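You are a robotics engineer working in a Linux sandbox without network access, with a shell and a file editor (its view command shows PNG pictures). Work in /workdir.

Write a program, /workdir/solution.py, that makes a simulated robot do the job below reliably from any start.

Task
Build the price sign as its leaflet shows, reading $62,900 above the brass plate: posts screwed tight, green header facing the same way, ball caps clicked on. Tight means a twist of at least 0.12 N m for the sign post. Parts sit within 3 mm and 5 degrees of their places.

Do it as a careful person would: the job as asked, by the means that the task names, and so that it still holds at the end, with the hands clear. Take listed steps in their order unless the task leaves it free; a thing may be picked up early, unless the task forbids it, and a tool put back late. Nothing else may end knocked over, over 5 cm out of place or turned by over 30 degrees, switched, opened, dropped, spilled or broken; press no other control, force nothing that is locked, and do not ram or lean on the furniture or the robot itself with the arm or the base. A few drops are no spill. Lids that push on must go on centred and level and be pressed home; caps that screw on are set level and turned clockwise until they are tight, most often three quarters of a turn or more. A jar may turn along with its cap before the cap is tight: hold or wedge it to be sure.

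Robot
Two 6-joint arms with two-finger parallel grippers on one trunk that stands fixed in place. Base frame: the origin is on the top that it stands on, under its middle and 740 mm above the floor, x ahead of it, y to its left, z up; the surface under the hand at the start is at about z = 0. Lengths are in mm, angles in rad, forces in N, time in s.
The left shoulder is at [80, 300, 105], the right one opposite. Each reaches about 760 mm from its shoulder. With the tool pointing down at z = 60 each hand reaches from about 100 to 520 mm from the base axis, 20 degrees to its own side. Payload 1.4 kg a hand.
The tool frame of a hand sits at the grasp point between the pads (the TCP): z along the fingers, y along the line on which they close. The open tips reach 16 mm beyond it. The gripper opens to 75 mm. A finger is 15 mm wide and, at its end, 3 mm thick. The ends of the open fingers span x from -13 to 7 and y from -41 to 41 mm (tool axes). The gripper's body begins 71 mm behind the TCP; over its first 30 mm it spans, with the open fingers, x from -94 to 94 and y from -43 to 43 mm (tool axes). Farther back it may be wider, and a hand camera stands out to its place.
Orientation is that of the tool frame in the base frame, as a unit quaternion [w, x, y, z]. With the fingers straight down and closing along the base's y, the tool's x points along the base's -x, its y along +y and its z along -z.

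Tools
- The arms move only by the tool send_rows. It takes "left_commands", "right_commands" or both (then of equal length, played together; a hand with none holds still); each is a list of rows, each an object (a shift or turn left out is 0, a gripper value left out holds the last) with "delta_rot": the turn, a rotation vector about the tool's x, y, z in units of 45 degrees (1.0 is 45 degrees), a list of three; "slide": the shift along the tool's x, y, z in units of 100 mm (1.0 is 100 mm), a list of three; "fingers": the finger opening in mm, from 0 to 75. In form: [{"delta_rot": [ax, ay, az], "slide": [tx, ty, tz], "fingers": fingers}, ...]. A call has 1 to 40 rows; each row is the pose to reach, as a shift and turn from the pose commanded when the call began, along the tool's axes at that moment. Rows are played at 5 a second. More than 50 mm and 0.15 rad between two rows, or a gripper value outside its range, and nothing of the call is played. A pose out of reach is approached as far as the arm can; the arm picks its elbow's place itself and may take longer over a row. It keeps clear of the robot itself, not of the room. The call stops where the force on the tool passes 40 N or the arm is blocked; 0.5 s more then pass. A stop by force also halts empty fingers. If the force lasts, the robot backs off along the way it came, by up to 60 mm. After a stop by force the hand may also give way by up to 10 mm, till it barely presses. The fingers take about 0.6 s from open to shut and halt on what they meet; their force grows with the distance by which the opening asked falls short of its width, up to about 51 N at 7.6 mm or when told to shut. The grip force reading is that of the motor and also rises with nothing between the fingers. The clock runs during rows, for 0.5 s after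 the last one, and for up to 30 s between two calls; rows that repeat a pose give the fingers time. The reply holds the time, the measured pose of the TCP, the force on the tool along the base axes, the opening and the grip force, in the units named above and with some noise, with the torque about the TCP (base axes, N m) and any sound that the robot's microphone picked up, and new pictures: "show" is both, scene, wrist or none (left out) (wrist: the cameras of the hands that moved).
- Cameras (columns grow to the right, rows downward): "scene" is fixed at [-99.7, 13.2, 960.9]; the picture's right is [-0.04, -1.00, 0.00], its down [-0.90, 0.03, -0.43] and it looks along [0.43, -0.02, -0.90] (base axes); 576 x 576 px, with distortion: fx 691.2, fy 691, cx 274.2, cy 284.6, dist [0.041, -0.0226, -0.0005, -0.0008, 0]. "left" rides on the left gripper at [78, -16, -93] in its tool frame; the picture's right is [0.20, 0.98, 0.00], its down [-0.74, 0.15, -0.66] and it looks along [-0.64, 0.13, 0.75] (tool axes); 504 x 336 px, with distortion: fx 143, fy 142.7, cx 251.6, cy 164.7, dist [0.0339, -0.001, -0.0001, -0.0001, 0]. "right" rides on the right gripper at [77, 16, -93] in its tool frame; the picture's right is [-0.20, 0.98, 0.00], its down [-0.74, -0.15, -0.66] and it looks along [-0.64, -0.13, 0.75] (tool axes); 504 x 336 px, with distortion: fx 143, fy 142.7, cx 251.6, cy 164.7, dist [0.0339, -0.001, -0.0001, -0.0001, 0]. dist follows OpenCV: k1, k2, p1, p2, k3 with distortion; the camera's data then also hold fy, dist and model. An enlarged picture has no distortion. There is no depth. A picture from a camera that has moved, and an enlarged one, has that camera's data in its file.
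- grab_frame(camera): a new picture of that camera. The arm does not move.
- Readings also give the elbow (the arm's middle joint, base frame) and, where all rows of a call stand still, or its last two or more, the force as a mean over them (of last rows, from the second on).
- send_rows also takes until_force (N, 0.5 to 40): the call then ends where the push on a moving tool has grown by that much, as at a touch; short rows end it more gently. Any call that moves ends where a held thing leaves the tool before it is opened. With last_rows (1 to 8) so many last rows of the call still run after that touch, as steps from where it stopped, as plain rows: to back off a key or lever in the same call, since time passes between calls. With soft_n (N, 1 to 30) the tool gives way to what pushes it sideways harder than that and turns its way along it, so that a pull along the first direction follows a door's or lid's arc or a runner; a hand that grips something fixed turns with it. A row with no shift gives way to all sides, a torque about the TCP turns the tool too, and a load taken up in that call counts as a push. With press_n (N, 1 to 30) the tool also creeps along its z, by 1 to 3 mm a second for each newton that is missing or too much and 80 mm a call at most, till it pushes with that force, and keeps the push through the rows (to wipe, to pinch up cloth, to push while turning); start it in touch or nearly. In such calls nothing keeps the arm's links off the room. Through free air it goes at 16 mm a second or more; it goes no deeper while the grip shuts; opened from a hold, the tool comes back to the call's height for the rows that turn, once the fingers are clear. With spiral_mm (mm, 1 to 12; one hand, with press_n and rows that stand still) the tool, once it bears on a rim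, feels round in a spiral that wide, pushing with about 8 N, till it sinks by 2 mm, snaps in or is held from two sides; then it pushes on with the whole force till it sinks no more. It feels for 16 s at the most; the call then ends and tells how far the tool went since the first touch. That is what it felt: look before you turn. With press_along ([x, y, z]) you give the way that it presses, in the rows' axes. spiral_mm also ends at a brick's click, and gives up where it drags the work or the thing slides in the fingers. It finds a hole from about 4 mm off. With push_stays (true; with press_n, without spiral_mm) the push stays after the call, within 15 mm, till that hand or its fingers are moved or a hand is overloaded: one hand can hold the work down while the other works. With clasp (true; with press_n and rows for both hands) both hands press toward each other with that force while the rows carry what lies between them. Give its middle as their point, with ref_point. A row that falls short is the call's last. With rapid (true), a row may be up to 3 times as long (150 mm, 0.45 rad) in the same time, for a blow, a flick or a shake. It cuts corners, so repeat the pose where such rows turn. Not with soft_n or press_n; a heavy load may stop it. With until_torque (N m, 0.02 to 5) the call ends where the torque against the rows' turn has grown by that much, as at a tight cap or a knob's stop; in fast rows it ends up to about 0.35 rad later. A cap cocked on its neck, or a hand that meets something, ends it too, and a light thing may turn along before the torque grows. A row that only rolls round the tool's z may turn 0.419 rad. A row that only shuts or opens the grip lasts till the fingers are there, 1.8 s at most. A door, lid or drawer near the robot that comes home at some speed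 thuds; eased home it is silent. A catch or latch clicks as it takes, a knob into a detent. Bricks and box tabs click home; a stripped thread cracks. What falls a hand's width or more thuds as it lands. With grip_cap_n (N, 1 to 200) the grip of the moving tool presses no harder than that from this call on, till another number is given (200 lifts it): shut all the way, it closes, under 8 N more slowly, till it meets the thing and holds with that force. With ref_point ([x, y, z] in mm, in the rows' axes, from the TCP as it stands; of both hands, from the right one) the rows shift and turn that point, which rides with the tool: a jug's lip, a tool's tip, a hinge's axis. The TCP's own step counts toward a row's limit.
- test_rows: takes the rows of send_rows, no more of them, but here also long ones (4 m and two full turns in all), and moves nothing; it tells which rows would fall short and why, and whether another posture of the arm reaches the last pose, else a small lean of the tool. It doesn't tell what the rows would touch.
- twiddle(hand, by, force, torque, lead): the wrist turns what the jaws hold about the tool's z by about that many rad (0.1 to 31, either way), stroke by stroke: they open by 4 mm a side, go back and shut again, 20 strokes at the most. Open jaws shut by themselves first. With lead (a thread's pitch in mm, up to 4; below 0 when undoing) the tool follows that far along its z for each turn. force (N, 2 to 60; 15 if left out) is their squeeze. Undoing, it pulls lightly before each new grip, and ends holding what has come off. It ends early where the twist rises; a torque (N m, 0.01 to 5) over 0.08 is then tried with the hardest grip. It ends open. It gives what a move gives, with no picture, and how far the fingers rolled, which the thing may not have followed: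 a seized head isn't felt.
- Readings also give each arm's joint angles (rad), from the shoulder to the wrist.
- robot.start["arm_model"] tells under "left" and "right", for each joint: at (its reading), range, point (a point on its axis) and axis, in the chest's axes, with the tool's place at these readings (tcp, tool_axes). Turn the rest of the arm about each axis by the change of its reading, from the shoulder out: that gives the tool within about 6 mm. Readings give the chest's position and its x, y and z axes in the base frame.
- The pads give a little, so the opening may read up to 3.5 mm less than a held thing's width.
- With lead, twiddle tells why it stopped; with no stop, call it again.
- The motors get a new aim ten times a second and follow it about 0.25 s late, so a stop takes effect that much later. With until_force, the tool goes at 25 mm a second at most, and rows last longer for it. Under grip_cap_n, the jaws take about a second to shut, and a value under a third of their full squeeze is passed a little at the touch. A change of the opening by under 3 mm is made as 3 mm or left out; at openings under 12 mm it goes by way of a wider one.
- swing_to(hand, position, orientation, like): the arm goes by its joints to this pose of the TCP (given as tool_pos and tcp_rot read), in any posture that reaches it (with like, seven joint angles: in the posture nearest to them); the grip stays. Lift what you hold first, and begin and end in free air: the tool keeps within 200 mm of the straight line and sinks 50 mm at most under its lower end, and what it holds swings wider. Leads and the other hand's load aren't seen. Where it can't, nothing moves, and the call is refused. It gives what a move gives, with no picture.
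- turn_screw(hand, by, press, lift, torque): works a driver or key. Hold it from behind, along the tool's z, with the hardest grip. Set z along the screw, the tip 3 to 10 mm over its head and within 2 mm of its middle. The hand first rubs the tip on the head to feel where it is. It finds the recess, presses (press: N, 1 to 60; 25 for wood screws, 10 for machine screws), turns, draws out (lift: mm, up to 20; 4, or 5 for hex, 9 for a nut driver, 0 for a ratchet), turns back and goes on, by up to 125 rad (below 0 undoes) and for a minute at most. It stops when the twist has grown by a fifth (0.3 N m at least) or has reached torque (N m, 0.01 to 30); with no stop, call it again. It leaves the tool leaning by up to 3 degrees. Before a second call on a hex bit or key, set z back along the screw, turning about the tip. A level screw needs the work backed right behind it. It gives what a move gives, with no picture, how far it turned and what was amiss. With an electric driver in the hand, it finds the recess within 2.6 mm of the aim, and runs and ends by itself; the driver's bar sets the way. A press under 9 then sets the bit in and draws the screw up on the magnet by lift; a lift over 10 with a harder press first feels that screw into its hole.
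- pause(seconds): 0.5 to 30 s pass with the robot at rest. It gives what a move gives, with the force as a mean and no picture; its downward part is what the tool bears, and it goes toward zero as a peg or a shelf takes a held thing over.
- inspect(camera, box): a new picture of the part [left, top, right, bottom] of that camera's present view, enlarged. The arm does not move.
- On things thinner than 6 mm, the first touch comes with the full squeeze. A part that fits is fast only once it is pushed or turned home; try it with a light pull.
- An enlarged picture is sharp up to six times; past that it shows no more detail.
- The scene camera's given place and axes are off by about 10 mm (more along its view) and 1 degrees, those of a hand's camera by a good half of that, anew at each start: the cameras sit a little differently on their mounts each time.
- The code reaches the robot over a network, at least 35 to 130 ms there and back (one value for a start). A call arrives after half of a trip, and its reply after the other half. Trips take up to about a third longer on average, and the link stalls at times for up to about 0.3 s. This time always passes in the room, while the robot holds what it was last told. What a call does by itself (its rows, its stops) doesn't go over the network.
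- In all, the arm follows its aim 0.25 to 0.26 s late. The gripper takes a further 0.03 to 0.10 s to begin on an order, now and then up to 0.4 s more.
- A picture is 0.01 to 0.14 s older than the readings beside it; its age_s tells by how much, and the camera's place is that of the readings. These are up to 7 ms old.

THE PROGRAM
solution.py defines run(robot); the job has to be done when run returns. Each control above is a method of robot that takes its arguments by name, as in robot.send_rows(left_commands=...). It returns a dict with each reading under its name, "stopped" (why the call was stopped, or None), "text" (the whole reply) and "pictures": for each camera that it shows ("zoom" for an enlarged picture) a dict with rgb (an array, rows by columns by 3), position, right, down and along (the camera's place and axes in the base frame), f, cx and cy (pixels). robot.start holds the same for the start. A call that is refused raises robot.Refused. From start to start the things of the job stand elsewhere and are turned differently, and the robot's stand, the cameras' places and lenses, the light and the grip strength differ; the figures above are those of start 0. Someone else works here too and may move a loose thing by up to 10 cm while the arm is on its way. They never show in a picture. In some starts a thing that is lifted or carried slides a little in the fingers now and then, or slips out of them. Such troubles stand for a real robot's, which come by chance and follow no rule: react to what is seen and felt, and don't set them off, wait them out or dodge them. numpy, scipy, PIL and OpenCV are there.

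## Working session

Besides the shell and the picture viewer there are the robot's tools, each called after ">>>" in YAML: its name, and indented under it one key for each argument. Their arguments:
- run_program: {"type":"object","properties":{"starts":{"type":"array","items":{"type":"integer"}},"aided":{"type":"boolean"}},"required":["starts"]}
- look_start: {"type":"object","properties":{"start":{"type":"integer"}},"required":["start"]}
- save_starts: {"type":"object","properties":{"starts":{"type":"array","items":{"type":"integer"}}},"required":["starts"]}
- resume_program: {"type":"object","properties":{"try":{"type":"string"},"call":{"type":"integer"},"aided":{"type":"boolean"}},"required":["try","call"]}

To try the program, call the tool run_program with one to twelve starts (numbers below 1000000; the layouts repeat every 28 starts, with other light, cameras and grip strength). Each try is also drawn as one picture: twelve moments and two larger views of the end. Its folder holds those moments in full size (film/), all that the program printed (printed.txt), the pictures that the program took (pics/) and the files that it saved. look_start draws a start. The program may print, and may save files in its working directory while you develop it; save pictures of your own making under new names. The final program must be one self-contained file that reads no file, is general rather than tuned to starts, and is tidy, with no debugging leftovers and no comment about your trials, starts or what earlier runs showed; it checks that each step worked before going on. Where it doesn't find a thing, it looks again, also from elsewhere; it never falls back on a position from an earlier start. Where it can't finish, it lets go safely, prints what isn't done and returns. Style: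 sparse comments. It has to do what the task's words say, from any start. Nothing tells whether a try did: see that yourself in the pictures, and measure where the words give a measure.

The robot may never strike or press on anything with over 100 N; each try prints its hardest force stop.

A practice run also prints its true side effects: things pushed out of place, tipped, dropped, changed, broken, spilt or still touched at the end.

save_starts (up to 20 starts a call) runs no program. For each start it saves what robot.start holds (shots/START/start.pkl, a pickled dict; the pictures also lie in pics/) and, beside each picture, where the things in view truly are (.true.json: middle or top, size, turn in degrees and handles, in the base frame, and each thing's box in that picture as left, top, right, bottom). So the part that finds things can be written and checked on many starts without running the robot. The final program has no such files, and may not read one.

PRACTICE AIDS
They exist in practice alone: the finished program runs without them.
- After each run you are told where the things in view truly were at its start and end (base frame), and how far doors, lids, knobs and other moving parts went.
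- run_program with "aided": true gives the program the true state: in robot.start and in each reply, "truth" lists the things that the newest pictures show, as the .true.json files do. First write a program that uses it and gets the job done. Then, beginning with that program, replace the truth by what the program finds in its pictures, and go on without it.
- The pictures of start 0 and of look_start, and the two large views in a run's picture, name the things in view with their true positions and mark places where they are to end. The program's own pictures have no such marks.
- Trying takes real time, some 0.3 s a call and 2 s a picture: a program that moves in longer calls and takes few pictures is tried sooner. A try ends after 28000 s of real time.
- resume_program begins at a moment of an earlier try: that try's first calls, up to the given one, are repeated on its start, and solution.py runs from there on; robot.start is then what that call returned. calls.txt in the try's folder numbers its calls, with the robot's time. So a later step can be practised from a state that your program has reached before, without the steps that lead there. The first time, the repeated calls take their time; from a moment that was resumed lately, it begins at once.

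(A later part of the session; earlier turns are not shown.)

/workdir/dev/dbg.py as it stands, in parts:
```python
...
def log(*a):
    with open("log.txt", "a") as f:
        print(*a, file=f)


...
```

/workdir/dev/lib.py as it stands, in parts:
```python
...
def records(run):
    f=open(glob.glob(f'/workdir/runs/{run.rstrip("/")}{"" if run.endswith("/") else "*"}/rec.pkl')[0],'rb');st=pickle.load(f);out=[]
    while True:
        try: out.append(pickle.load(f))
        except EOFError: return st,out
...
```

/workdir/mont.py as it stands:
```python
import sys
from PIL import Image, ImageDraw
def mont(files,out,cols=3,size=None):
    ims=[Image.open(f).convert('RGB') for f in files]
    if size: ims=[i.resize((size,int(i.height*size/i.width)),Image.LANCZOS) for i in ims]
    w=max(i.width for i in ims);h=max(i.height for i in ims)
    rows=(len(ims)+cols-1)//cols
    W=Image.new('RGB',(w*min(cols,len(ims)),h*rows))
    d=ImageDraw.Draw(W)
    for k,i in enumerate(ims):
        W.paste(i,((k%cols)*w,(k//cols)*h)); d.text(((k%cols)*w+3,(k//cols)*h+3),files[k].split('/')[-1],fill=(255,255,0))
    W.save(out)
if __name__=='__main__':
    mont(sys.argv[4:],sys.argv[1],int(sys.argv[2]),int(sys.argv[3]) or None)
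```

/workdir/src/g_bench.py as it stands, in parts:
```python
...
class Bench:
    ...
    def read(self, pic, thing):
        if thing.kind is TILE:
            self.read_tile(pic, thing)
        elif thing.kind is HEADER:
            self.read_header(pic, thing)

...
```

```bash
cd /workdir && awk '/PICK header heading left 9/{c++} c==1' runs/021_start101/log.txt | grep -v "   #" | grep -v "saw {'header': [0-9.]*}$\|saw {'plinth': [0-9.]*}$\|  err\|snap" | cut -c1-150 | head -90
```

```text
PICK header heading left 9 [120.   29.9   0. ]
  route 4 5 lack 0 ends [10.1 11.6]
  left 4 rows {'show': 'wrist'} at [119.6  30.3 108.8] F [ 0.   2.7 -1.1] M [-0.03  0.03  0.02] gap 29.6 None 615.3
  saw {'header': 0.58, 'plinth': 0.95, 'rack': 0.91, 'post': 0.98}
  saw {'plinth': 0.98, 'rack': 0.91, 'post': 0.98}
  RETRIED header [0.58, 0.62, 0.59, 0.63]
  left 1 rows {} at [120.   29.  109.2] F [-0.2  2.8 -1.8] M [-0.03  0.04 -0.01] gap 29.6 None 616.6
  saw {'header': 0.54, 'plinth': 0.77, 'rack': 0.94, 'post': 0.97}
  saw {'plinth': 0.75, 'rack': 0.94, 'post': 0.97}
  RETRIED header [0.54, 0.64, 0.61, 0.58]
  left 7 rows {'until_force': 15} at [120.1  30.8  59.6] F [-0.4  0.9  0.9] M [ 0.01 -0.03  0.  ] gap 29.6 None 619.9
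  saw {'header': 0.6, 'plinth': 0.68, 'rack': 0.91, 'post': 0.76}
  saw {'plinth': 0.68, 'rack': 0.91, 'post': 0.76}
  RETRIED header [0.6, 0.52, 0.5, 0.46]
  left 1 rows {} at [120.1  31.   58.1] F [-0.6  1.2 -0.1] M [-0.02 -0.02  0.02] gap 29.6 None 621.4
  left 3 rows {'grip_cap_n': 200} at [120.2  30.8  57.6] F [-1.  -1.8  1.6] M [ 0.09 -0.04 -0.02] gap 7.5 None 622.8
  left 2 rows {} at [120.6  28.7  69.5] F [ 0.4 -0.4 -2.6] M [ 0.02 -0.04  0.  ] gap 7.5 None 623.8
 []
PUT header left [254.7 121.2  95.8]
  route 5 74 lack 0 ends [10.3 14.4]
  left 18 rows {} at [241.   65.9 288. ] F [ 1.3 -1.2  1.8] M [0.04 0.01 0.  ] gap 7.5 None 629.3
  left 18 rows {'show': 'wrist'} at [254.3 117.8 193.2] F [-1.1  0.8 -2. ] M [ 0.03 -0.01 -0.03] gap 7.5 None 633.4
  saw {'header': 0.23, 'plinth': 0.93, 'rack': 0.8, 'cap': 0.68}
  saw {'plinth': 0.93, 'rack': 0.8, 'cap': 0.68}
  saw {'plinth': 0.93, 'rack': 0.8, 'cap': 0.68}
  RETRIED header [0.23, 0.58, 0.23, 0.57, 0.14, 0.53, 0.51, 0.49, 0.54, 0.18]
  left 2 rows {} at [255.3 122.9 195.9] F [ 0.4 -0.6  2.9] M [ 0.49 -0.09  0.09] gap 7.5 None 635.6
  saw {'header': 0.33, 'plinth': 0.53, 'rack': 0.83}
  saw {'plinth': 0.53, 'rack': 0.83}
  saw {'rack': 0.79}
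  RETRIED header [0.33, 0.59, 0.48, 0.46, 0.35, 0.55, 0.61, 0.58, 0.63, 0.3]
  RETRIED plinth [0.53, 0.57, 0.53, 0.57]
  left 3 rows {} at [255.8 132.  205.4] F [-1.   0.9 -1.9] M [-0.05  0.02 -0.05] gap 7.5 None 638.2
  saw {'header': 0.63, 'plinth': 0.54, 'rack': 0.8}
  saw {'rack': 0.8}
  RETRIED header [0.61, 0.63, 0.64, 0.65, 0.49, 0.55, 0.18, 0.6, 0.64, 0.64]
  RETRIED plinth [0.54, 0.54, 0.53, 0.53]
  left 2 rows {} at [255.9 135.1 195.3] F [0.7 0.4 0.4] M [ 0.11 -0.01  0.  ] gap 7.5 None 640.5
  saw {'header': 0.61, 'plinth': 0.54, 'rack': 0.84}
  saw {'rack': 0.85}
  RETRIED header [0.61, 0.63, 0.64, 0.56, 0.66, 0.61, 0.61, 0.66, 0.17, 0.38]
  RETRIED plinth [0.54, 0.54, 0.52, 0.54]
  left 13 rows {'until_force': 6} at [255.7 134.  176.7] F [-1.9  0.4  3.3] M [0.39 0.   0.03] gap 7.5 stopped in row 11 (left hand): the force on the
  left [-0.89 -0.45  7.05 -0.01] [0.6 0.8 0.2]
  left 8 rows {} at [254.7 133.5 176.5] F [ 1.   2.4 10.6] M [ 0.48 -0.03 -0.03] gap 7.5 None 646.6
  left [-2.01 -1.46  6.9  -0.11] [1.7 1.7 0.6]
  left 8 rows {} at [256.1 133.1 176.5] F [ 1.   1.4 11. ] M [ 0.45 -0.03 -0.01] gap 7.5 None 648.8
  left [-0.9  -2.43  7.1  -0.12] [2.4 0.4 0.9]
  left 8 rows {} at [257.2 133.1 176.5] F [1.7 0.9 9.5] M [ 0.51 -0.02 -0.02] gap 7.5 None 651.0
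  left [ 0.4  -2.66  7.07 -0.03] [ 2.4 -0.9  0.9]
  left 8 rows {} at [257.2 132.6 176.3] F [2.2 0.7 9.4] M [ 0.47 -0.01 -0.02] gap 7.5 None 653.1
  left [ 0.68 -2.97  6.89 -0.32] [ 2.6 -1.2  1. ]
  left 8 rows {} at [256.3 133.4 176.3] F [1.  0.9 9.8] M [0.44 0.   0.02] gap 7.5 None 655.3
  left [-0.49 -1.98  6.84 -0.19] [1.9 0.1 0.7]
  left 8 rows {} at [257.7 133.8 176.3] F [ 1.8 -0.4  7.7] M [ 0.35 -0.01  0.  ] gap 7.5 None 657.4
  left [ 0.76 -1.35  6.81 -0.12] [ 1.1 -1.   0.4]
  left 8 rows {} at [256.9 134.9 176.3] F [0.9 0.1 7.8] M [ 0.46 -0.05 -0.04] gap 7.5 None 659.6
  left [ 0.08 -0.17  6.78 -0.02] [ 0.1 -0.1  0.1]
  left 8 rows {} at [256.6 135.3 176.3] F [1.1 0.5 8.3] M [ 0.4   0.   -0.01] gap 7.5 None 661.8
  left [-0.39  0.53  6.74 -0.05] [-0.4  0.5 -0.2]
  left 8 rows {} at [257.5 135.1 176.1] F [ 0.2  0.9 10.2] M [ 0.46 -0.01 -0.03] gap 7.5 None 663.9
  left [0.98 0.1  6.55 0.01] [-0.3 -0.9 -0.1]
  left 8 rows {} at [255.7 135.5 176.4] F [1.3 1.  8.6] M [ 0.39 -0.05 -0.03] gap 7.5 None 666.1
  left [-1.1   0.7   6.83 -0.18] [-0.4  1.2 -0.2]
  left 8 rows {} at [256.3 136.4 176.3] F [ 0.7 -0.2  7.9] M [ 0.42 -0.07  0.  ] gap 7.5 None 668.2
  left [-0.48  1.79  6.68  0.29] [-1.6  0.8 -0.6]
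  left 8 rows {} at [258.3 136.4 176.6] F [ 1.  -0.4  7.1] M [ 0.32 -0.02 -0.01] gap 7.5 None 670.4
  left [1.55 2.01 6.94 0.38] [-2.1 -1.2 -0.8]
  left 8 rows {} at [257.6 135.7 176.2] F [0.4 1.7 8.5] M [ 0.45 -0.01  0.  ] gap 7.5 None 672.6
  left [1.2  1.18 6.54 0.17] [-1.3 -1.  -0.5]
  left 8 rows {} at [258.5 134.1 176.2] F [ 0.8  0.9 10.6] M [ 0.5   0.03 -0.03] gap 7.5 None 674.7
  left [ 1.96 -0.38  6.59 -0.01] [ 0. -2.  0.]
  left 8 rows {} at [255.9 136.3 176.4] F [1.5 0.9 9.6] M [ 0.45 -0.03 -0.02] gap 7.5 None 676.9
  left [-0.88  1.87  6.72 -0.03] [-1.6  1.2 -0.6]
  left 8 rows {} at [256.5 134.4 176.1] F [0.9 0.7 8.6] M [ 0.47 -0.03 -0.07] gap 7.5 None 679.0
  left [ 0.01 -0.2   6.49  0.31] [ 0.2 -0.   0.1]
  left 8 rows {} at [254.6 135.  176.3] F [1.1 0.9 9.9] M [ 0.46 -0.06 -0.02] gap 7.5 None 681.2
  left [-1.97  0.38  6.63 -0.01] [-0.  2. -0.]
  left 8 rows {} at [257.9 136.1 176.3] F [1.3 1.8 9.8] M [ 0.43  0.   -0.03] gap 7.5 None 683.4
  left [ 0.96  1.47  6.71 -0.13] [-1.5 -0.7 -0.6]
  left 8 rows {} at [258.8 133.6 176.2] F [-0.4  1.8  9.8] M [ 0.49 -0.02 -0.01] gap 7.5 None 685.5
  left [ 2.33 -1.19  6.56  0.  ] [ 0.7 -2.5  0.3]
  left 8 rows {} at [258.  133.5 176.3] F [-0.3  0.4  8.5] M [ 0.46  0.02 -0.02] gap 7.5 None 687.7
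  left [ 1.51 -1.29  6.65 -0.  ] [ 0.9 -1.7  0.4]
  left [ 1.51 -1.29  6.65 -0.  ] [ 0.9 -1.7  0.4]
  left 6 rows {} at [258.8 134.7 203.3] F [-1.6  0.1 -2.1] M [-0.06  0.   -0.01] gap 7.5 None 689.5
  saw {'header': 0.59, 'plinth': 0.5, 'rack': 0.75}
  saw {'rack': 0.75}
  RETRIED header [0.59, 0.74, 0.72, 0.68, 0.7, 0.73, 0.54, 0.74, 0.74, 0.73]
  RETRIED plinth [0.5, 0.5, 0.49, 0.51]
```

```bash
cd /workdir && r=runs/021_start101 && python3 mont.py v/a.png 3 504 $r/s141.jpg $r/s143.jpg $r/s145.jpg $r/s146.jpg $r/s147.jpg $r/s148.jpg $r/s149.jpg $r/s151.jpg $r/s153.jpg; awk '/PICK header heading left 9/{c++} c==1' $r/log.txt | grep -n "snap\|PUT" | head -20 | tr '\n' ' '
```

```text
6:  snap 141 left 8:  snap 142 left 14:  snap 143 left 19:  snap 144 left 21:  snap 145 left 27:  snap 146 left 32:  snap 147 left 34:  snap 148 left 40:  snap 149 left 51:PUT header left [254.7 121.2  95.8] 59:  snap 150 left 61:  snap 151 left 73:  snap 152 left 79:  snap 153 left 81:  snap 154 left 98:  snap 155 left 103:  snap 156 left 105:  snap 157 left 122:  snap 158 left 127:  snap 159 left 
```

View /workdir/v/a.png

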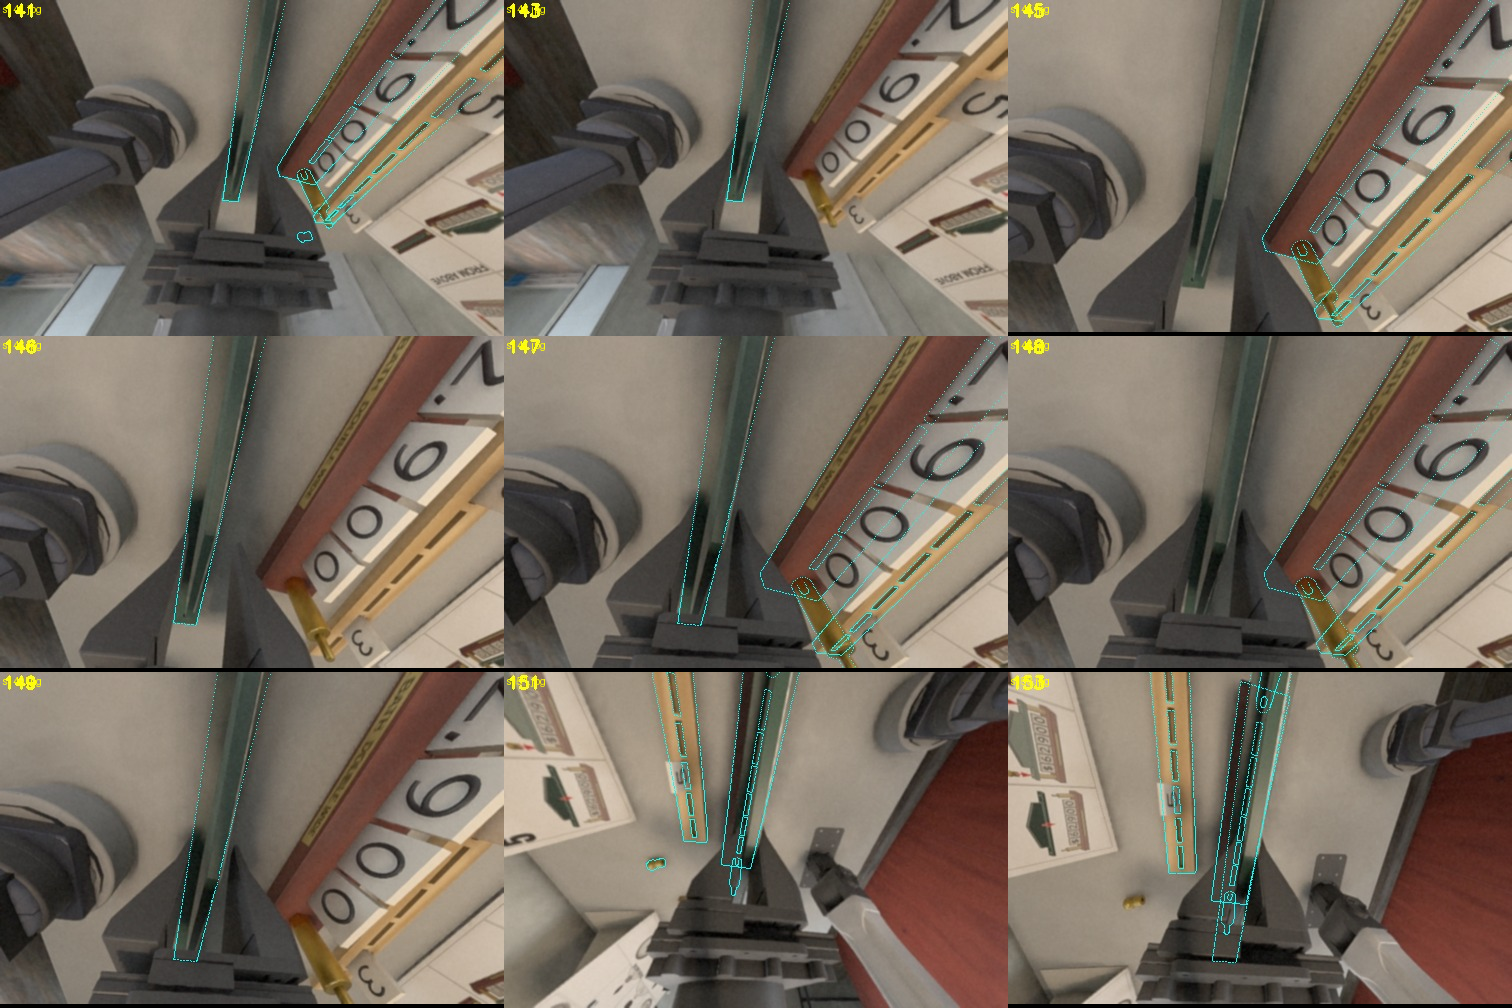

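```bash
cd /workdir && cat dev/tr.py; python3 - <<'E'
exec(open('/workdir/dev/lib.py').read())
st,rec=records('021_start101/')
for i,(n,kw,r) in enumerate(rec):
    if isinstance(r,dict) and r.get('truth') and 595<r.get('clock',0)<700 or (isinstance(r,dict) and r.get('truth') and 440<i<470):
        for t in r['truth'] if isinstance(r['truth'],list) else r['truth']['things']:
            if 'header' in t['name']: print(i,n,r.get('clock'),{k:v for k,v in t.items() if k not in('name','box')}, r.get('left_tool_pos'))
E
```

```text
exec(open('/workdir/dev/lib.py').read())
run=sys.argv[1];s,R=records(run);a,b=int(sys.argv[2]),int(sys.argv[3]);name=sys.argv[4]
pl=[t for t in s['truth'] if t['name']=='sign plinth'][0]
for i,(n,k,r) in enumerate(R[:b]):
    if not isinstance(r,dict) or not r.get('pictures'): continue
    tr=r.get('truth') or []
    for t in tr:
        if t['name']=='sign plinth': pl=t
    if i+1<a: continue
    P=flat(*pl['centre'][:2],pl['yaw']*DEG)
    out=[(apply(inv(P),t['centre']).round(1).tolist(),t['size'],round(t['yaw']-pl['yaw']),t['tilt'],t['foot_top_z']) for t in tr if name in t['name'] and abs(apply(inv(P),t['centre'])[1])<30]
    if out: print(i+1,pl['centre'][:2],pl['yaw'],*out[-1:])
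441 send_rows 586.8 {'centre': [434.0, 16.0, 40.0], 'size': [360.0, 32.0, 80.0], 'yaw': 88.0, 'tilt': 0, 'foot_top_z': [0.0, 80.0]} [442.1, 369.7, 247.0]
442 send_rows 590.4 {'centre': [434.0, 16.0, 40.0], 'size': [360.0, 32.0, 80.0], 'yaw': 88.0, 'tilt': 0, 'foot_top_z': [0.0, 80.0]} [435.0, 12.5, 110.9]
443 send_rows 591.4 {'centre': [434.0, 16.0, 40.0], 'size': [360.0, 32.0, 80.0], 'yaw': 88.0, 'tilt': 0, 'foot_top_z': [0.0, 80.0]} [438.2, 11.1, 108.6]
444 inspect None {'centre': [434.0, 16.0, 40.0], 'size': [360.0, 32.0, 80.0], 'yaw': 88.0, 'tilt': 0, 'foot_top_z': [0.0, 80.0]} None
445 send_rows 594.1 {'centre': [434.0, 16.0, 40.0], 'size': [360.0, 32.0, 80.0], 'yaw': 88.0, 'tilt': 0, 'foot_top_z': [0.0, 80.0]} [437.8, 9.6, 58.6]
446 inspect None {'centre': [434.0, 16.0, 40.0], 'size': [360.0, 32.0, 80.0], 'yaw': 88.0, 'tilt': 0, 'foot_top_z': [0.0, 80.0]} None
447 send_rows 595.0 {'centre': [434.0, 16.0, 40.0], 'size': [360.0, 32.0, 80.0], 'yaw': 88.0, 'tilt': 0, 'foot_top_z': [0.0, 80.0]} [435.7, 11.5, 56.6]
448 send_rows 596.4 {'centre': [434.0, 16.0, 40.0], 'size': [360.0, 32.0, 80.0], 'yaw': 88.0, 'tilt': 0, 'foot_top_z': [0.0, 80.0]} [437.0, 11.4, 59.5]
449 send_rows 597.5 {'centre': [433.0, 17.0, 54.0], 'size': [360.0, 32.0, 80.0], 'yaw': 88.0, 'tilt': 0, 'foot_top_z': [14.0, 95.0]} [436.3, 11.7, 74.2]
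450 test_rows None {'centre': [433.0, 17.0, 54.0], 'size': [360.0, 32.0, 80.0], 'yaw': 88.0, 'tilt': 0, 'foot_top_z': [14.0, 95.0]} None
451 send_rows 604.0 {'centre': [118.0, 35.0, 56.0], 'size': [360.0, 32.0, 80.0], 'yaw': 91.0, 'tilt': 0, 'foot_top_z': [16.0, 97.0]} [123.7, 26.6, 78.8]
452 send_rows 605.1 {'centre': [118.0, 34.0, 55.0], 'size': [360.0, 32.0, 80.0], 'yaw': 91.0, 'tilt': 0, 'foot_top_z': [14.0, 95.0]} [122.4, 25.8, 77.6]
453 inspect None {'centre': [118.0, 34.0, 55.0], 'size': [360.0, 32.0, 80.0], 'yaw': 91.0, 'tilt': 0, 'foot_top_z': [14.0, 95.0]} None
454 send_rows 606.3 {'centre': [118.0, 34.0, 47.0], 'size': [360.0, 32.0, 80.0], 'yaw': 90.0, 'tilt': 0, 'foot_top_z': [6.0, 87.0]} [122.6, 25.8, 69.3]
455 inspect None {'centre': [118.0, 34.0, 47.0], 'size': [360.0, 32.0, 80.0], 'yaw': 90.0, 'tilt': 0, 'foot_top_z': [6.0, 87.0]} None
456 send_rows 607.7 {'centre': [118.0, 35.0, 43.0], 'size': [360.0, 32.0, 80.0], 'yaw': 90.0, 'tilt': 0, 'foot_top_z': [3.0, 83.0]} [122.4, 26.1, 65.7]
457 inspect None {'centre': [118.0, 35.0, 43.0], 'size': [360.0, 32.0, 80.0], 'yaw': 90.0, 'tilt': 0, 'foot_top_z': [3.0, 83.0]} None
458 send_rows 609.1 {'centre': [118.0, 34.0, 40.0], 'size': [360.0, 32.0, 80.0], 'yaw': 90.0, 'tilt': 0, 'foot_top_z': [0.0, 80.0]} [122.6, 25.2, 63.0]
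459 send_rows 610.3 {'centre': [118.0, 34.0, 40.0], 'size': [360.0, 32.0, 80.0], 'yaw': 90.0, 'tilt': 0, 'foot_top_z': [0.0, 80.0]} [122.6, 25.0, 62.9]
460 inspect None {'centre': [118.0, 34.0, 40.0], 'size': [360.0, 32.0, 80.0], 'yaw': 90.0, 'tilt': 0, 'foot_top_z': [0.0, 80.0]} None
461 send_rows 611.9 {'centre': [119.0, 34.0, 40.0], 'size': [360.0, 32.0, 80.0], 'yaw': 90.0, 'tilt': 0, 'foot_top_z': [0.0, 80.0]} [122.6, 25.0, 63.0]
462 send_rows 613.5 {'centre': [119.0, 34.0, 40.0], 'size': [360.0, 32.0, 80.0], 'yaw': 90.0, 'tilt': 0, 'foot_top_z': [0.0, 80.0]} [123.6, 25.4, 110.1]
463 inspect None {'centre': [119.0, 34.0, 40.0], 'size': [360.0, 32.0, 80.0], 'yaw': 90.0, 'tilt': 0, 'foot_top_z': [0.0, 80.0]} None
464 test_rows None {'centre': [119.0, 34.0, 40.0], 'size': [360.0, 32.0, 80.0], 'yaw': 90.0, 'tilt': 0, 'foot_top_z': [0.0, 80.0]} None
465 test_rows None {'centre': [119.0, 34.0, 40.0], 'size': [360.0, 32.0, 80.0], 'yaw': 90.0, 'tilt': 0, 'foot_top_z': [0.0, 80.0]} None
466 send_rows 615.3 {'centre': [119.0, 34.0, 40.0], 'size': [360.0, 32.0, 80.0], 'yaw': 90.0, 'tilt': 0, 'foot_top_z': [0.0, 80.0]} [123.4, 26.1, 112.8]
467 send_rows 616.6 {'centre': [119.0, 34.0, 40.0], 'size': [360.0, 32.0, 80.0], 'yaw': 90.0, 'tilt': 0, 'foot_top_z': [0.0, 80.0]} [123.8, 25.3, 113.1]
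468 inspect None {'centre': [119.0, 34.0, 40.0], 'size': [360.0, 32.0, 80.0], 'yaw': 90.0, 'tilt': 0, 'foot_top_z': [0.0, 80.0]} None
469 send_rows 619.9 {'centre': [119.0, 34.0, 40.0], 'size': [360.0, 32.0, 80.0], 'yaw': 90.0, 'tilt': 0, 'foot_top_z': [0.0, 80.0]} [123.2, 26.6, 63.3]
471 send_rows 621.4 {'centre': [119.0, 34.0, 40.0], 'size': [360.0, 32.0, 80.0], 'yaw': 90.0, 'tilt': 0, 'foot_top_z': [0.0, 80.0]} [123.4, 26.9, 62.0]
472 send_rows 622.8 {'centre': [119.0, 33.0, 40.0], 'size': [360.0, 32.0, 80.0], 'yaw': 90.0, 'tilt': 0, 'foot_top_z': [0.0, 80.0]} [123.5, 26.7, 61.5]
473 send_rows 623.8 {'centre': [119.0, 31.0, 51.0], 'size': [360.0, 32.0, 80.0], 'yaw': 90.0, 'tilt': 1, 'foot_top_z': [10.0, 93.0]} [124.0, 24.8, 73.4]
475 send_rows 629.3 {'centre': [246.0, 64.0, 274.0], 'size': [360.0, 32.0, 80.0], 'yaw': 179.0, 'tilt': 39, 'foot_top_z': [136.0, 411.0]} [245.0, 69.4, 288.3]
476 send_rows 633.4 {'centre': [253.0, 121.0, 176.0], 'size': [360.0, 32.0, 80.0], 'yaw': -98.0, 'tilt': 1, 'foot_top_z': [134.0, 218.0]} [253.3, 120.4, 189.7]
477 send_rows 635.6 {'centre': [252.0, 123.0, 178.0], 'size': [360.0, 32.0, 80.0], 'yaw': -98.0, 'tilt': 6, 'foot_top_z': [118.0, 238.0]} [253.1, 124.9, 190.7]
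479 send_rows 638.2 {'centre': [254.0, 135.0, 188.0], 'size': [360.0, 32.0, 80.0], 'yaw': -100.0, 'tilt': 0, 'foot_top_z': [146.0, 229.0]} [254.0, 134.7, 200.9]
481 send_rows 640.5 {'centre': [254.0, 137.0, 177.0], 'size': [360.0, 32.0, 80.0], 'yaw': -100.0, 'tilt': 2, 'foot_top_z': [130.0, 224.0]} [253.6, 137.6, 190.3]
483 send_rows 644.5 {'centre': [253.0, 135.0, 159.0], 'size': [360.0, 32.0, 80.0], 'yaw': -100.0, 'tilt': 0, 'foot_top_z': [119.0, 199.0]} [253.5, 136.1, 171.7]
484 send_rows 646.6 {'centre': [253.0, 136.0, 159.0], 'size': [360.0, 32.0, 80.0], 'yaw': -100.0, 'tilt': 0, 'foot_top_z': [119.0, 199.0]} [252.5, 135.6, 171.4]
485 send_rows 648.8 {'centre': [254.0, 135.0, 159.0], 'size': [360.0, 32.0, 80.0], 'yaw': -100.0, 'tilt': 0, 'foot_top_z': [119.0, 199.0]} [253.8, 135.2, 171.4]
486 send_rows 651.0 {'centre': [255.0, 135.0, 159.0], 'size': [360.0, 32.0, 80.0], 'yaw': -100.0, 'tilt': 0, 'foot_top_z': [119.0, 199.0]} [254.9, 135.2, 171.3]
487 send_rows 653.1 {'centre': [256.0, 135.0, 159.0], 'size': [360.0, 32.0, 80.0], 'yaw': -100.0, 'tilt': 1, 'foot_top_z': [119.0, 199.0]} [255.0, 134.7, 171.2]
488 send_rows 655.3 {'centre': [255.0, 135.0, 159.0], 'size': [360.0, 32.0, 80.0], 'yaw': -100.0, 'tilt': 0, 'foot_top_z': [119.0, 199.0]} [254.0, 135.5, 171.2]
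489 send_rows 657.4 {'centre': [256.0, 135.0, 159.0], 'size': [360.0, 32.0, 80.0], 'yaw': -100.0, 'tilt': 0, 'foot_top_z': [119.0, 199.0]} [255.4, 135.9, 171.2]
490 send_rows 659.6 {'centre': [255.0, 136.0, 159.0], 'size': [360.0, 32.0, 80.0], 'yaw': -100.0, 'tilt': 0, 'foot_top_z': [119.0, 199.0]} [254.6, 137.0, 171.2]
491 send_rows 661.8 {'centre': [255.0, 137.0, 159.0], 'size': [360.0, 32.0, 80.0], 'yaw': -100.0, 'tilt': 0, 'foot_top_z': [119.0, 199.0]} [254.3, 137.5, 171.2]
492 send_rows 663.9 {'centre': [256.0, 137.0, 159.0], 'size': [360.0, 32.0, 80.0], 'yaw': -100.0, 'tilt': 1, 'foot_top_z': [119.0, 199.0]} [255.2, 137.2, 171.0]
493 send_rows 666.1 {'centre': [254.0, 138.0, 159.0], 'size': [360.0, 32.0, 80.0], 'yaw': -100.0, 'tilt': 0, 'foot_top_z': [119.0, 199.0]} [253.4, 137.7, 171.3]
494 send_rows 668.2 {'centre': [254.0, 138.0, 159.0], 'size': [360.0, 32.0, 80.0], 'yaw': -100.0, 'tilt': 0, 'foot_top_z': [119.0, 199.0]} [254.0, 138.6, 171.2]
495 send_rows 670.4 {'centre': [256.0, 138.0, 159.0], 'size': [360.0, 32.0, 80.0], 'yaw': -100.0, 'tilt': 0, 'foot_top_z': [119.0, 199.0]} [256.0, 138.6, 171.5]
496 send_rows 672.6 {'centre': [256.0, 138.0, 159.0], 'size': [360.0, 32.0, 80.0], 'yaw': -100.0, 'tilt': 0, 'foot_top_z': [119.0, 199.0]} [255.4, 137.9, 171.1]
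497 send_rows 674.7 {'centre': [257.0, 136.0, 159.0], 'size': [360.0, 32.0, 80.0], 'yaw': -100.0, 'tilt': 0, 'foot_top_z': [119.0, 199.0]} [256.3, 136.2, 171.2]
498 send_rows 676.9 {'centre': [254.0, 138.0, 159.0], 'size': [360.0, 32.0, 80.0], 'yaw': -100.0, 'tilt': 0, 'foot_top_z': [119.0, 199.0]} [253.6, 138.5, 171.3]
499 send_rows 679.0 {'centre': [254.0, 136.0, 159.0], 'size': [360.0, 32.0, 80.0], 'yaw': -100.0, 'tilt': 0, 'foot_top_z': [119.0, 199.0]} [254.3, 136.5, 171.1]
500 send_rows 681.2 {'centre': [253.0, 136.0, 159.0], 'size': [360.0, 32.0, 80.0], 'yaw': -100.0, 'tilt': 0, 'foot_top_z': [119.0, 199.0]} [252.4, 137.2, 171.2]
501 send_rows 683.4 {'centre': [256.0, 138.0, 159.0], 'size': [360.0, 32.0, 80.0], 'yaw': -100.0, 'tilt': 0, 'foot_top_z': [119.0, 199.0]} [255.6, 138.3, 171.2]
502 send_rows 685.5 {'centre': [256.0, 135.0, 159.0], 'size': [360.0, 32.0, 80.0], 'yaw': -100.0, 'tilt': 0, 'foot_top_z': [119.0, 199.0]} [256.6, 135.7, 171.1]
503 send_rows 687.7 {'centre': [256.0, 135.0, 159.0], 'size': [360.0, 32.0, 80.0], 'yaw': -100.0, 'tilt': 1, 'foot_top_z': [119.0, 199.0]} [255.8, 135.6, 171.2]
504 send_rows 689.5 {'centre': [257.0, 137.0, 186.0], 'size': [360.0, 32.0, 80.0], 'yaw': -100.0, 'tilt': 1, 'foot_top_z': [143.0, 228.0]} [256.7, 137.2, 198.3]
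506 send_rows 691.9 {'centre': [255.0, 139.0, 181.0], 'size': [360.0, 32.0, 80.0], 'yaw': -99.0, 'tilt': 8, 'foot_top_z': [116.0, 246.0]} [254.4, 141.1, 191.7]
508 send_rows 693.6 {'centre': [254.0, 137.0, 177.0], 'size': [360.0, 32.0, 80.0], 'yaw': -99.0, 'tilt': 7, 'foot_top_z': [116.0, 238.0]} [253.5, 139.5, 188.1]
510 send_rows 697.4 {'centre': [254.0, 136.0, 159.0], 'size': [360.0, 32.0, 80.0], 'yaw': -99.0, 'tilt': 0, 'foot_top_z': [119.0, 199.0]} [251.8, 136.5, 170.7]
511 send_rows 699.5 {'centre': [254.0, 135.0, 159.0], 'size': [360.0, 32.0, 80.0], 'yaw': -99.0, 'tilt': 0, 'foot_top_z': [119.0, 199.0]} [252.5, 136.2, 170.0]
```

```bash
cd /workdir; cat > sh.sh <<'E'
#!/bin/bash
# sh.sh run pattern before after [occurrence]
f=$(ls -d /workdir/runs/$1|head -1)/log.txt
sed -E "s/(right|left) joints allow[^]]*\]//g; s/; the commanded pose (now lies|is now).* ([0-9.]+)$/ \2/; s/stopped in row ([0-9]+) \((left|right) hand\): /STOP\1 /; s/the force on the tool changed by as much as was asked/force/; s/ M \[[^]]*\]//; s/ rows \{\}/r/; s/ None / /; s/'//g; s/  +/ /g; s/out of reach, approached as far as the arm can/OOR/; s/\(1 is at the shoulder\)//" $f | grep -vE "^ #[0-9]+ send_rows *$|^ #[0-9]+ send_rows +STOP| route|^ \[\]|^ saw \{[a-z]*: [0-9.]*\}$|every row is in reach${SKIP:+|$SKIP}" > /tmp/sh.txt
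n=$(grep -n -E "$2" /tmp/sh.txt | sed -n "${5:-1}p" | cut -d: -f1)
sed -n "$((n-$3>0?n-$3:1)),$((n+$4))p" /tmp/sh.txt | cut -c1-${W:-170}
E
chmod +x sh.sh; ./sh.sh 021_start96 TROUBLE 6 1 1; echo; ./sh.sh 021_start96 TROUBLE 8 1 2; echo;  ./sh.sh 021_start96 TROUBLE 16 6 3
```

```text
 left 14 rows {show: wrist} at [112.7 208.9 56.1] F [ 1. 0.1 -0.4] gap 58.0 113.0
 saw {cap: 0.86, plinth: 0.88, rack: 0.79}
 snap 25 left
 #57 send_rows left hand OOR: row 1 (row 1: the arm would meet the robots body; short by 12.0 mm and 0.035 rad) 
 left 1r at [113.8 207.9 56.8] F [0.5 0. 0.7] gap 58.0 113.9
 err [ 2.04 -10.26 3.56] [ 1.46 -1.02 0.06]
TROUBLE the left arm fell short
 left 3r at [113.7 208.3 91.5] F [-0.3 -0.5 -1.3] gap 58.0 115.1

 snap 182 left
 RETRIED header [0.61, 0.81]
 snap 183 left
 left 2r at [361.8 264.1 68.2] F [-3.9 0.7 -0.1] gap 7.6 854.3
 err [ 1.57 0.17 -3.04] [-0.45 -0.89 -0.36]
 #595 send_rows left hand OOR: row 1 (row 1: joint 4 at its end ; short by 7.0 mm and 0.0 rad) 
 left 3r at [362. 263.4 68.3] F [0.6 0.7 1.5] gap 7.6 855.0
 err [ 1.78 23.48 -2.95] [-0.47 -0.89 -0.25]
TROUBLE the left arm fell short
 left 4r at [361.1 263.3 102.8] F [ 0.9 -0.9 -2.8] gap 7.6 856.4

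 saw {plinth: 1.0, rack: 0.81, post: 0.87, cap: 0.88}
 snap 195 right
SIGNS [0, 9, 5, $, 2, 0, 3, 6] heading
STEP header
 right 24r at [ 160.2 -552.3 264.1] F [ 1.9 -0.8 2.8] gap 41.8 920.5
PUT header left [330. 330. 0.]
 left 15 rows {show: wrist} at [329.7 322.8 90.9] F [ 2. 2. 19.4] gap 7.6 924.1
 saw {header: 0.44, rack: 0.8, cap: 1.0}
 snap 196 left
 saw {rack: 0.8, cap: 1.0}
 snap 197 left
 RETRIED header [0.44, 0.62, 0.52, 0.64, 0.46, 0.61, 0.59, 0.18, 0.07, 0.52]
 snap 198 left
 #624 send_rows stops so far: 1, the hardest at 54 N STOP2 the force on the tool passed its limit at 54 N (the readings are from after the stop); the commanded pose is no
 left 2r at [332.3 335.8 90.4] F [-0.4 1.6 3. ] gap 7.6 STOP2 the force on the tool passed its limit at 54 N (the readings are from after the stop) 926.0
 err [ 1.26 4.56 14.35] [ 0.38 -6.07 0.76]
TROUBLE the left hand was stopped: STOP2 the force on the tool passed its limit at 54 N (the readings are from after the stop); the commanded pose is now the measured one
 #625 send_rows stops so far: 1, the hardest at 54 N
 left 4r at [333.6 336.8 120.5] F [ 3.7 0.9 -0.3] gap 7.6 927.3
 #626 send_rows stops so far: 1, the hardest at 54 N
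 left 15r at [158.7 484.1 350.9] F [-1.2 0.3 -1.8] gap 7.6 935.2
 #627 send_rows stops so far: 1, the hardest at 54 N
 left 15r at [157.8 551.8 260.7] F [-0.2 1.3 0.2] gap 7.6 938.8
```

View /workdir/runs/021_start96/film.png

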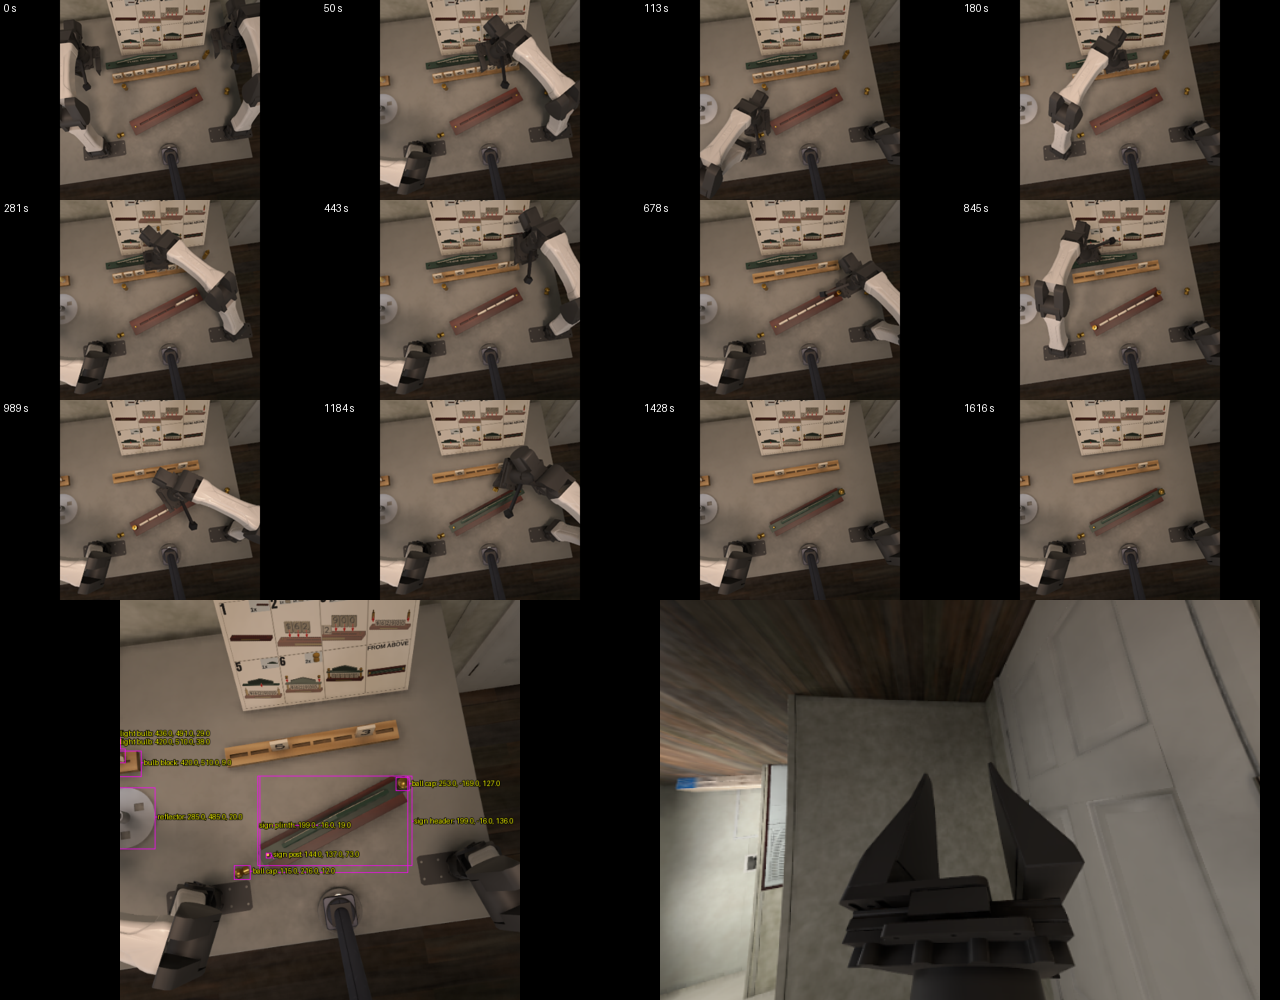

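```bash
cd /workdir && export SKIP="snap| err|saw"; ./sh.sh 021_start104 "STEP tile 3" 0 48 1 | cut -c1-130
```

```text
STEP tile 3
PICK tile 2 right 5 [ 349.2 -136.7 5.2]
 right 14 rows {show: wrist} at [ 348.7 -136.7 101.4] F [-0.8 -0.4 1.4] gap 30.1 154.9
 right 1r at [ 349.3 -137.1 99.7] F [-1.4 -0.6 0.6] gap 30.1 156.3
 right 5 rows {until_force: 15} at [ 349.8 -137.8 65.3] F [-0.1 0.1 1.2] gap 30.1 158.6
 right 1r at [ 349.2 -137.1 64.6] F [-2.2 -1.3 -0.4] gap 30.1 159.7
 right 3 rows {grip_cap_n: 200} at [ 348.9 -136.6 64.2] F [-1.1 -0.7 0.7] gap 8.3 161.3
 right 4r at [ 350.2 -134.8 87.7] F [-0.1 -0.3 -1. ] gap 8.3 162.8
 right 3r at [ 325.9 -134.6 93.4] F [3.3 1.5 0.7] gap 8.3 164.0
PUT tile right [170.6 -31.7 12.5]
 right 19 rows {show: wrist} at [148. -38.1 101. ] F [ 0.5 -0.5 0.5] gap 8.3 169.0
 right 1r at [147.6 -38.8 101. ] F [0.5 2.2 0.7] gap 8.3 170.1
 right 2r at [172.2 -31.9 101.6] F [-1.8 -3.2 -1.5] gap 8.3 171.1
 right 2r at [170.7 -30.9 93.8] F [ 0.6 -0.4 0. ] gap 8.3 172.5
 RETRIED tile [0.42, 0.42, 0.13, 0.12, 0.16, 0.42, 0.59, 0.21, 0.1, 0.26]
 right 3r at [169.7 -31.2 77.7] F [ 1.4 -1.4 1.7] gap 8.3 174.6
 RETRIED tile [0.49, 0.49, 0.5, 0.42, 0.53, 0.33, 0.11, 0.48, 0.39, 0.12]
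 right 9 rows {until_force: 6} at [170.3 -30.2 72.3] F [ 0. -2.3 -0.3] gap 8.3 STOP5 force 177.1
 left [ 0.91 3.22 11.61 0.26] [-2.8 -1.8 -0.1]
 right 8r at [169.8 -30.2 71.4] F [ 0.6 2.7 12.3] gap 8.3 179.4
 left [ 0.41 3.22 10.69 0.1 ] [-3. -1.3 -0.1]
 right 8r at [170.3 -30.7 71.1] F [ 1.4 2.7 15.4] gap 8.3 181.6
 left [ 0.98 2.94 10.35 0.11] [-2.5 -1.8 -0.1]
 right 8r at [170.6 -31. 71. ] F [ 1.1 3.7 14.2] gap 8.3 183.9
 left [ 1.19 2.33 10.28 0.1 ] [-1.9 -1.8 -0.1]
 right 8r at [170.3 -31. 70.8] F [ 1.1 3.9 16.9] gap 8.3 186.1
 left [ 0.95 2.27 10.07 0.1 ] [-1.9 -1.6 -0.1]
 right 8r at [169.3 -30.9 70.9] F [ 0.4 1.3 15.6] gap 8.3 188.4
 left [ 0.07 2.46 10.17 0.1 ] [-2.3 -0.8 -0.1]
 right 8r at [170.6 -31.6 71.1] F [ 0.3 2.1 15. ] gap 8.3 190.7
 left [ 1.15 1.6 10.33 0.03] [-1.2 -1.6 -0.1]
 right 8r at [170.3 -31.6 70.8] F [ 1.1 3.7 18.2] gap 8.3 193.0
 left [ 0.76 1.7 10.07 0.1 ] [-1.4 -1.2 -0.1]
 right 8r at [170.2 -31.3 70.8] F [ 0.7 3.2 16.6] gap 8.3 195.2
 left [ 0.65 2. 10.06 0.1 ] [-1.7 -1.2 -0.1]
 right 8r at [170.5 -31.6 70.9] F [ 1.3 2.7 16.2] gap 8.3 197.4
 left [ 0.85 1.64 10.12 0.09] [-1.3 -1.3 -0.1]
 right 8r at [170.3 -31.9 70.8] F [ 0.9 3.1 16.2] gap 8.3 199.7
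 left [ 0.76 1.5 10.06 0.1 ] [-1.2 -1.2 -0.1]
 right 8r at [170. -31.6 70.9] F [ 1.8 3.6 16.8] gap 8.3 201.9
 left [ 0.39 1.57 10.2 0.19] [-1.4 -0.8 -0.1]
 right 8r at [170.1 -32.2 70.7] F [ 0.4 1.5 17. ] gap 8.3 204.2
 left [0.57 0.92 9.99 0.1 ] [-0.7 -0.8 -0.1]
 right 8r at [169.9 -32.2 70.8] F [ 0.1 4. 17.5] gap 8.3 206.5
 left [ 0.37 0.92 10.09 -0.06] [-0.8 -0.6 -0. ]
 right 8r at [169.3 -32.3 70.9] F [ 1. 3.5 17.7] gap 8.3 208.8
 left [-0.06 1.02 10.15 0.1 ] [-1. -0.2 -0. ]
 right 8r at [169.3 -32.3 71.1] F [ 1.5 4. 14.5] gap 8.3 211.0
 left [-0.05 0.98 10.41 0.1 ] [-1. -0.2 -0. ]
```

```bash
cd /workdir && export SKIP=" err"; ./sh.sh 021_start104 "PUT tile right .170.6" 0 24 1 | cut -c1-110 | grep -v "^ right"; r=runs/021_start104;  grep -n "   #" $r/log.txt | awk -F'[:#]' '{print $1,$3}' | awk '{print $1,$2}' > /tmp/calls; n=$(grep -n "PUT tile right .170.6" $r/log.txt | head -1 | cut -d: -f1); awk -v n=$n '$1>n' /tmp/calls | head -1
```

```text
PUT tile right [170.6 -31.7 12.5]
 saw {tile: 0.79, plinth: 0.89, rack: 1.0, cap: 0.78}
 snap 52 right
 saw {tile: 0.71, plinth: 0.91}
 snap 53 right
 saw {tile: 0.42, plinth: 0.96}
 snap 54 right
 snap 55 right
 RETRIED tile [0.42, 0.42, 0.13, 0.12, 0.16, 0.42, 0.59, 0.21, 0.1, 0.26]
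 snap 56 right
 saw {tile: 0.49, plinth: 0.7}
 snap 57 right
 snap 58 right
 RETRIED tile [0.49, 0.49, 0.5, 0.42, 0.53, 0.33, 0.11, 0.48, 0.39, 0.12]
 snap 59 right
 left [ 0.91 3.22 11.61 0.26] [-2.8 -1.8 -0.1]
 left [ 0.41 3.22 10.69 0.1 ] [-3. -1.3 -0.1]
369 111
```

```bash
cd /workdir && r=runs/021_start104; python3 mont.py v/a.png 3 504 $r/s052.jpg $r/s053.jpg $r/s054.jpg $r/s056.jpg $r/s057.jpg $r/s059.jpg; python3 dev/tr.py 021_start104/ 110 124 two
```

```text
111 [176.0, -55.0] -73.0 ([-22.8, -23.3, 75.0], [42.0, 9.0, 66.0], -1, 1, [42.0, 108.0])
114 [176.0, -55.0] -73.0 ([-22.8, 0.7, 75.0], [42.0, 9.0, 66.0], 0, 1, [42.0, 108.0])
116 [176.0, -55.0] -73.0 ([-24.0, 0.0, 68.0], [42.0, 9.0, 66.0], -1, 0, [35.0, 101.0])
118 [176.0, -55.0] -73.0 ([-23.4, -1.2, 51.0], [42.0, 9.0, 66.0], -1, 2, [18.0, 85.0])
```

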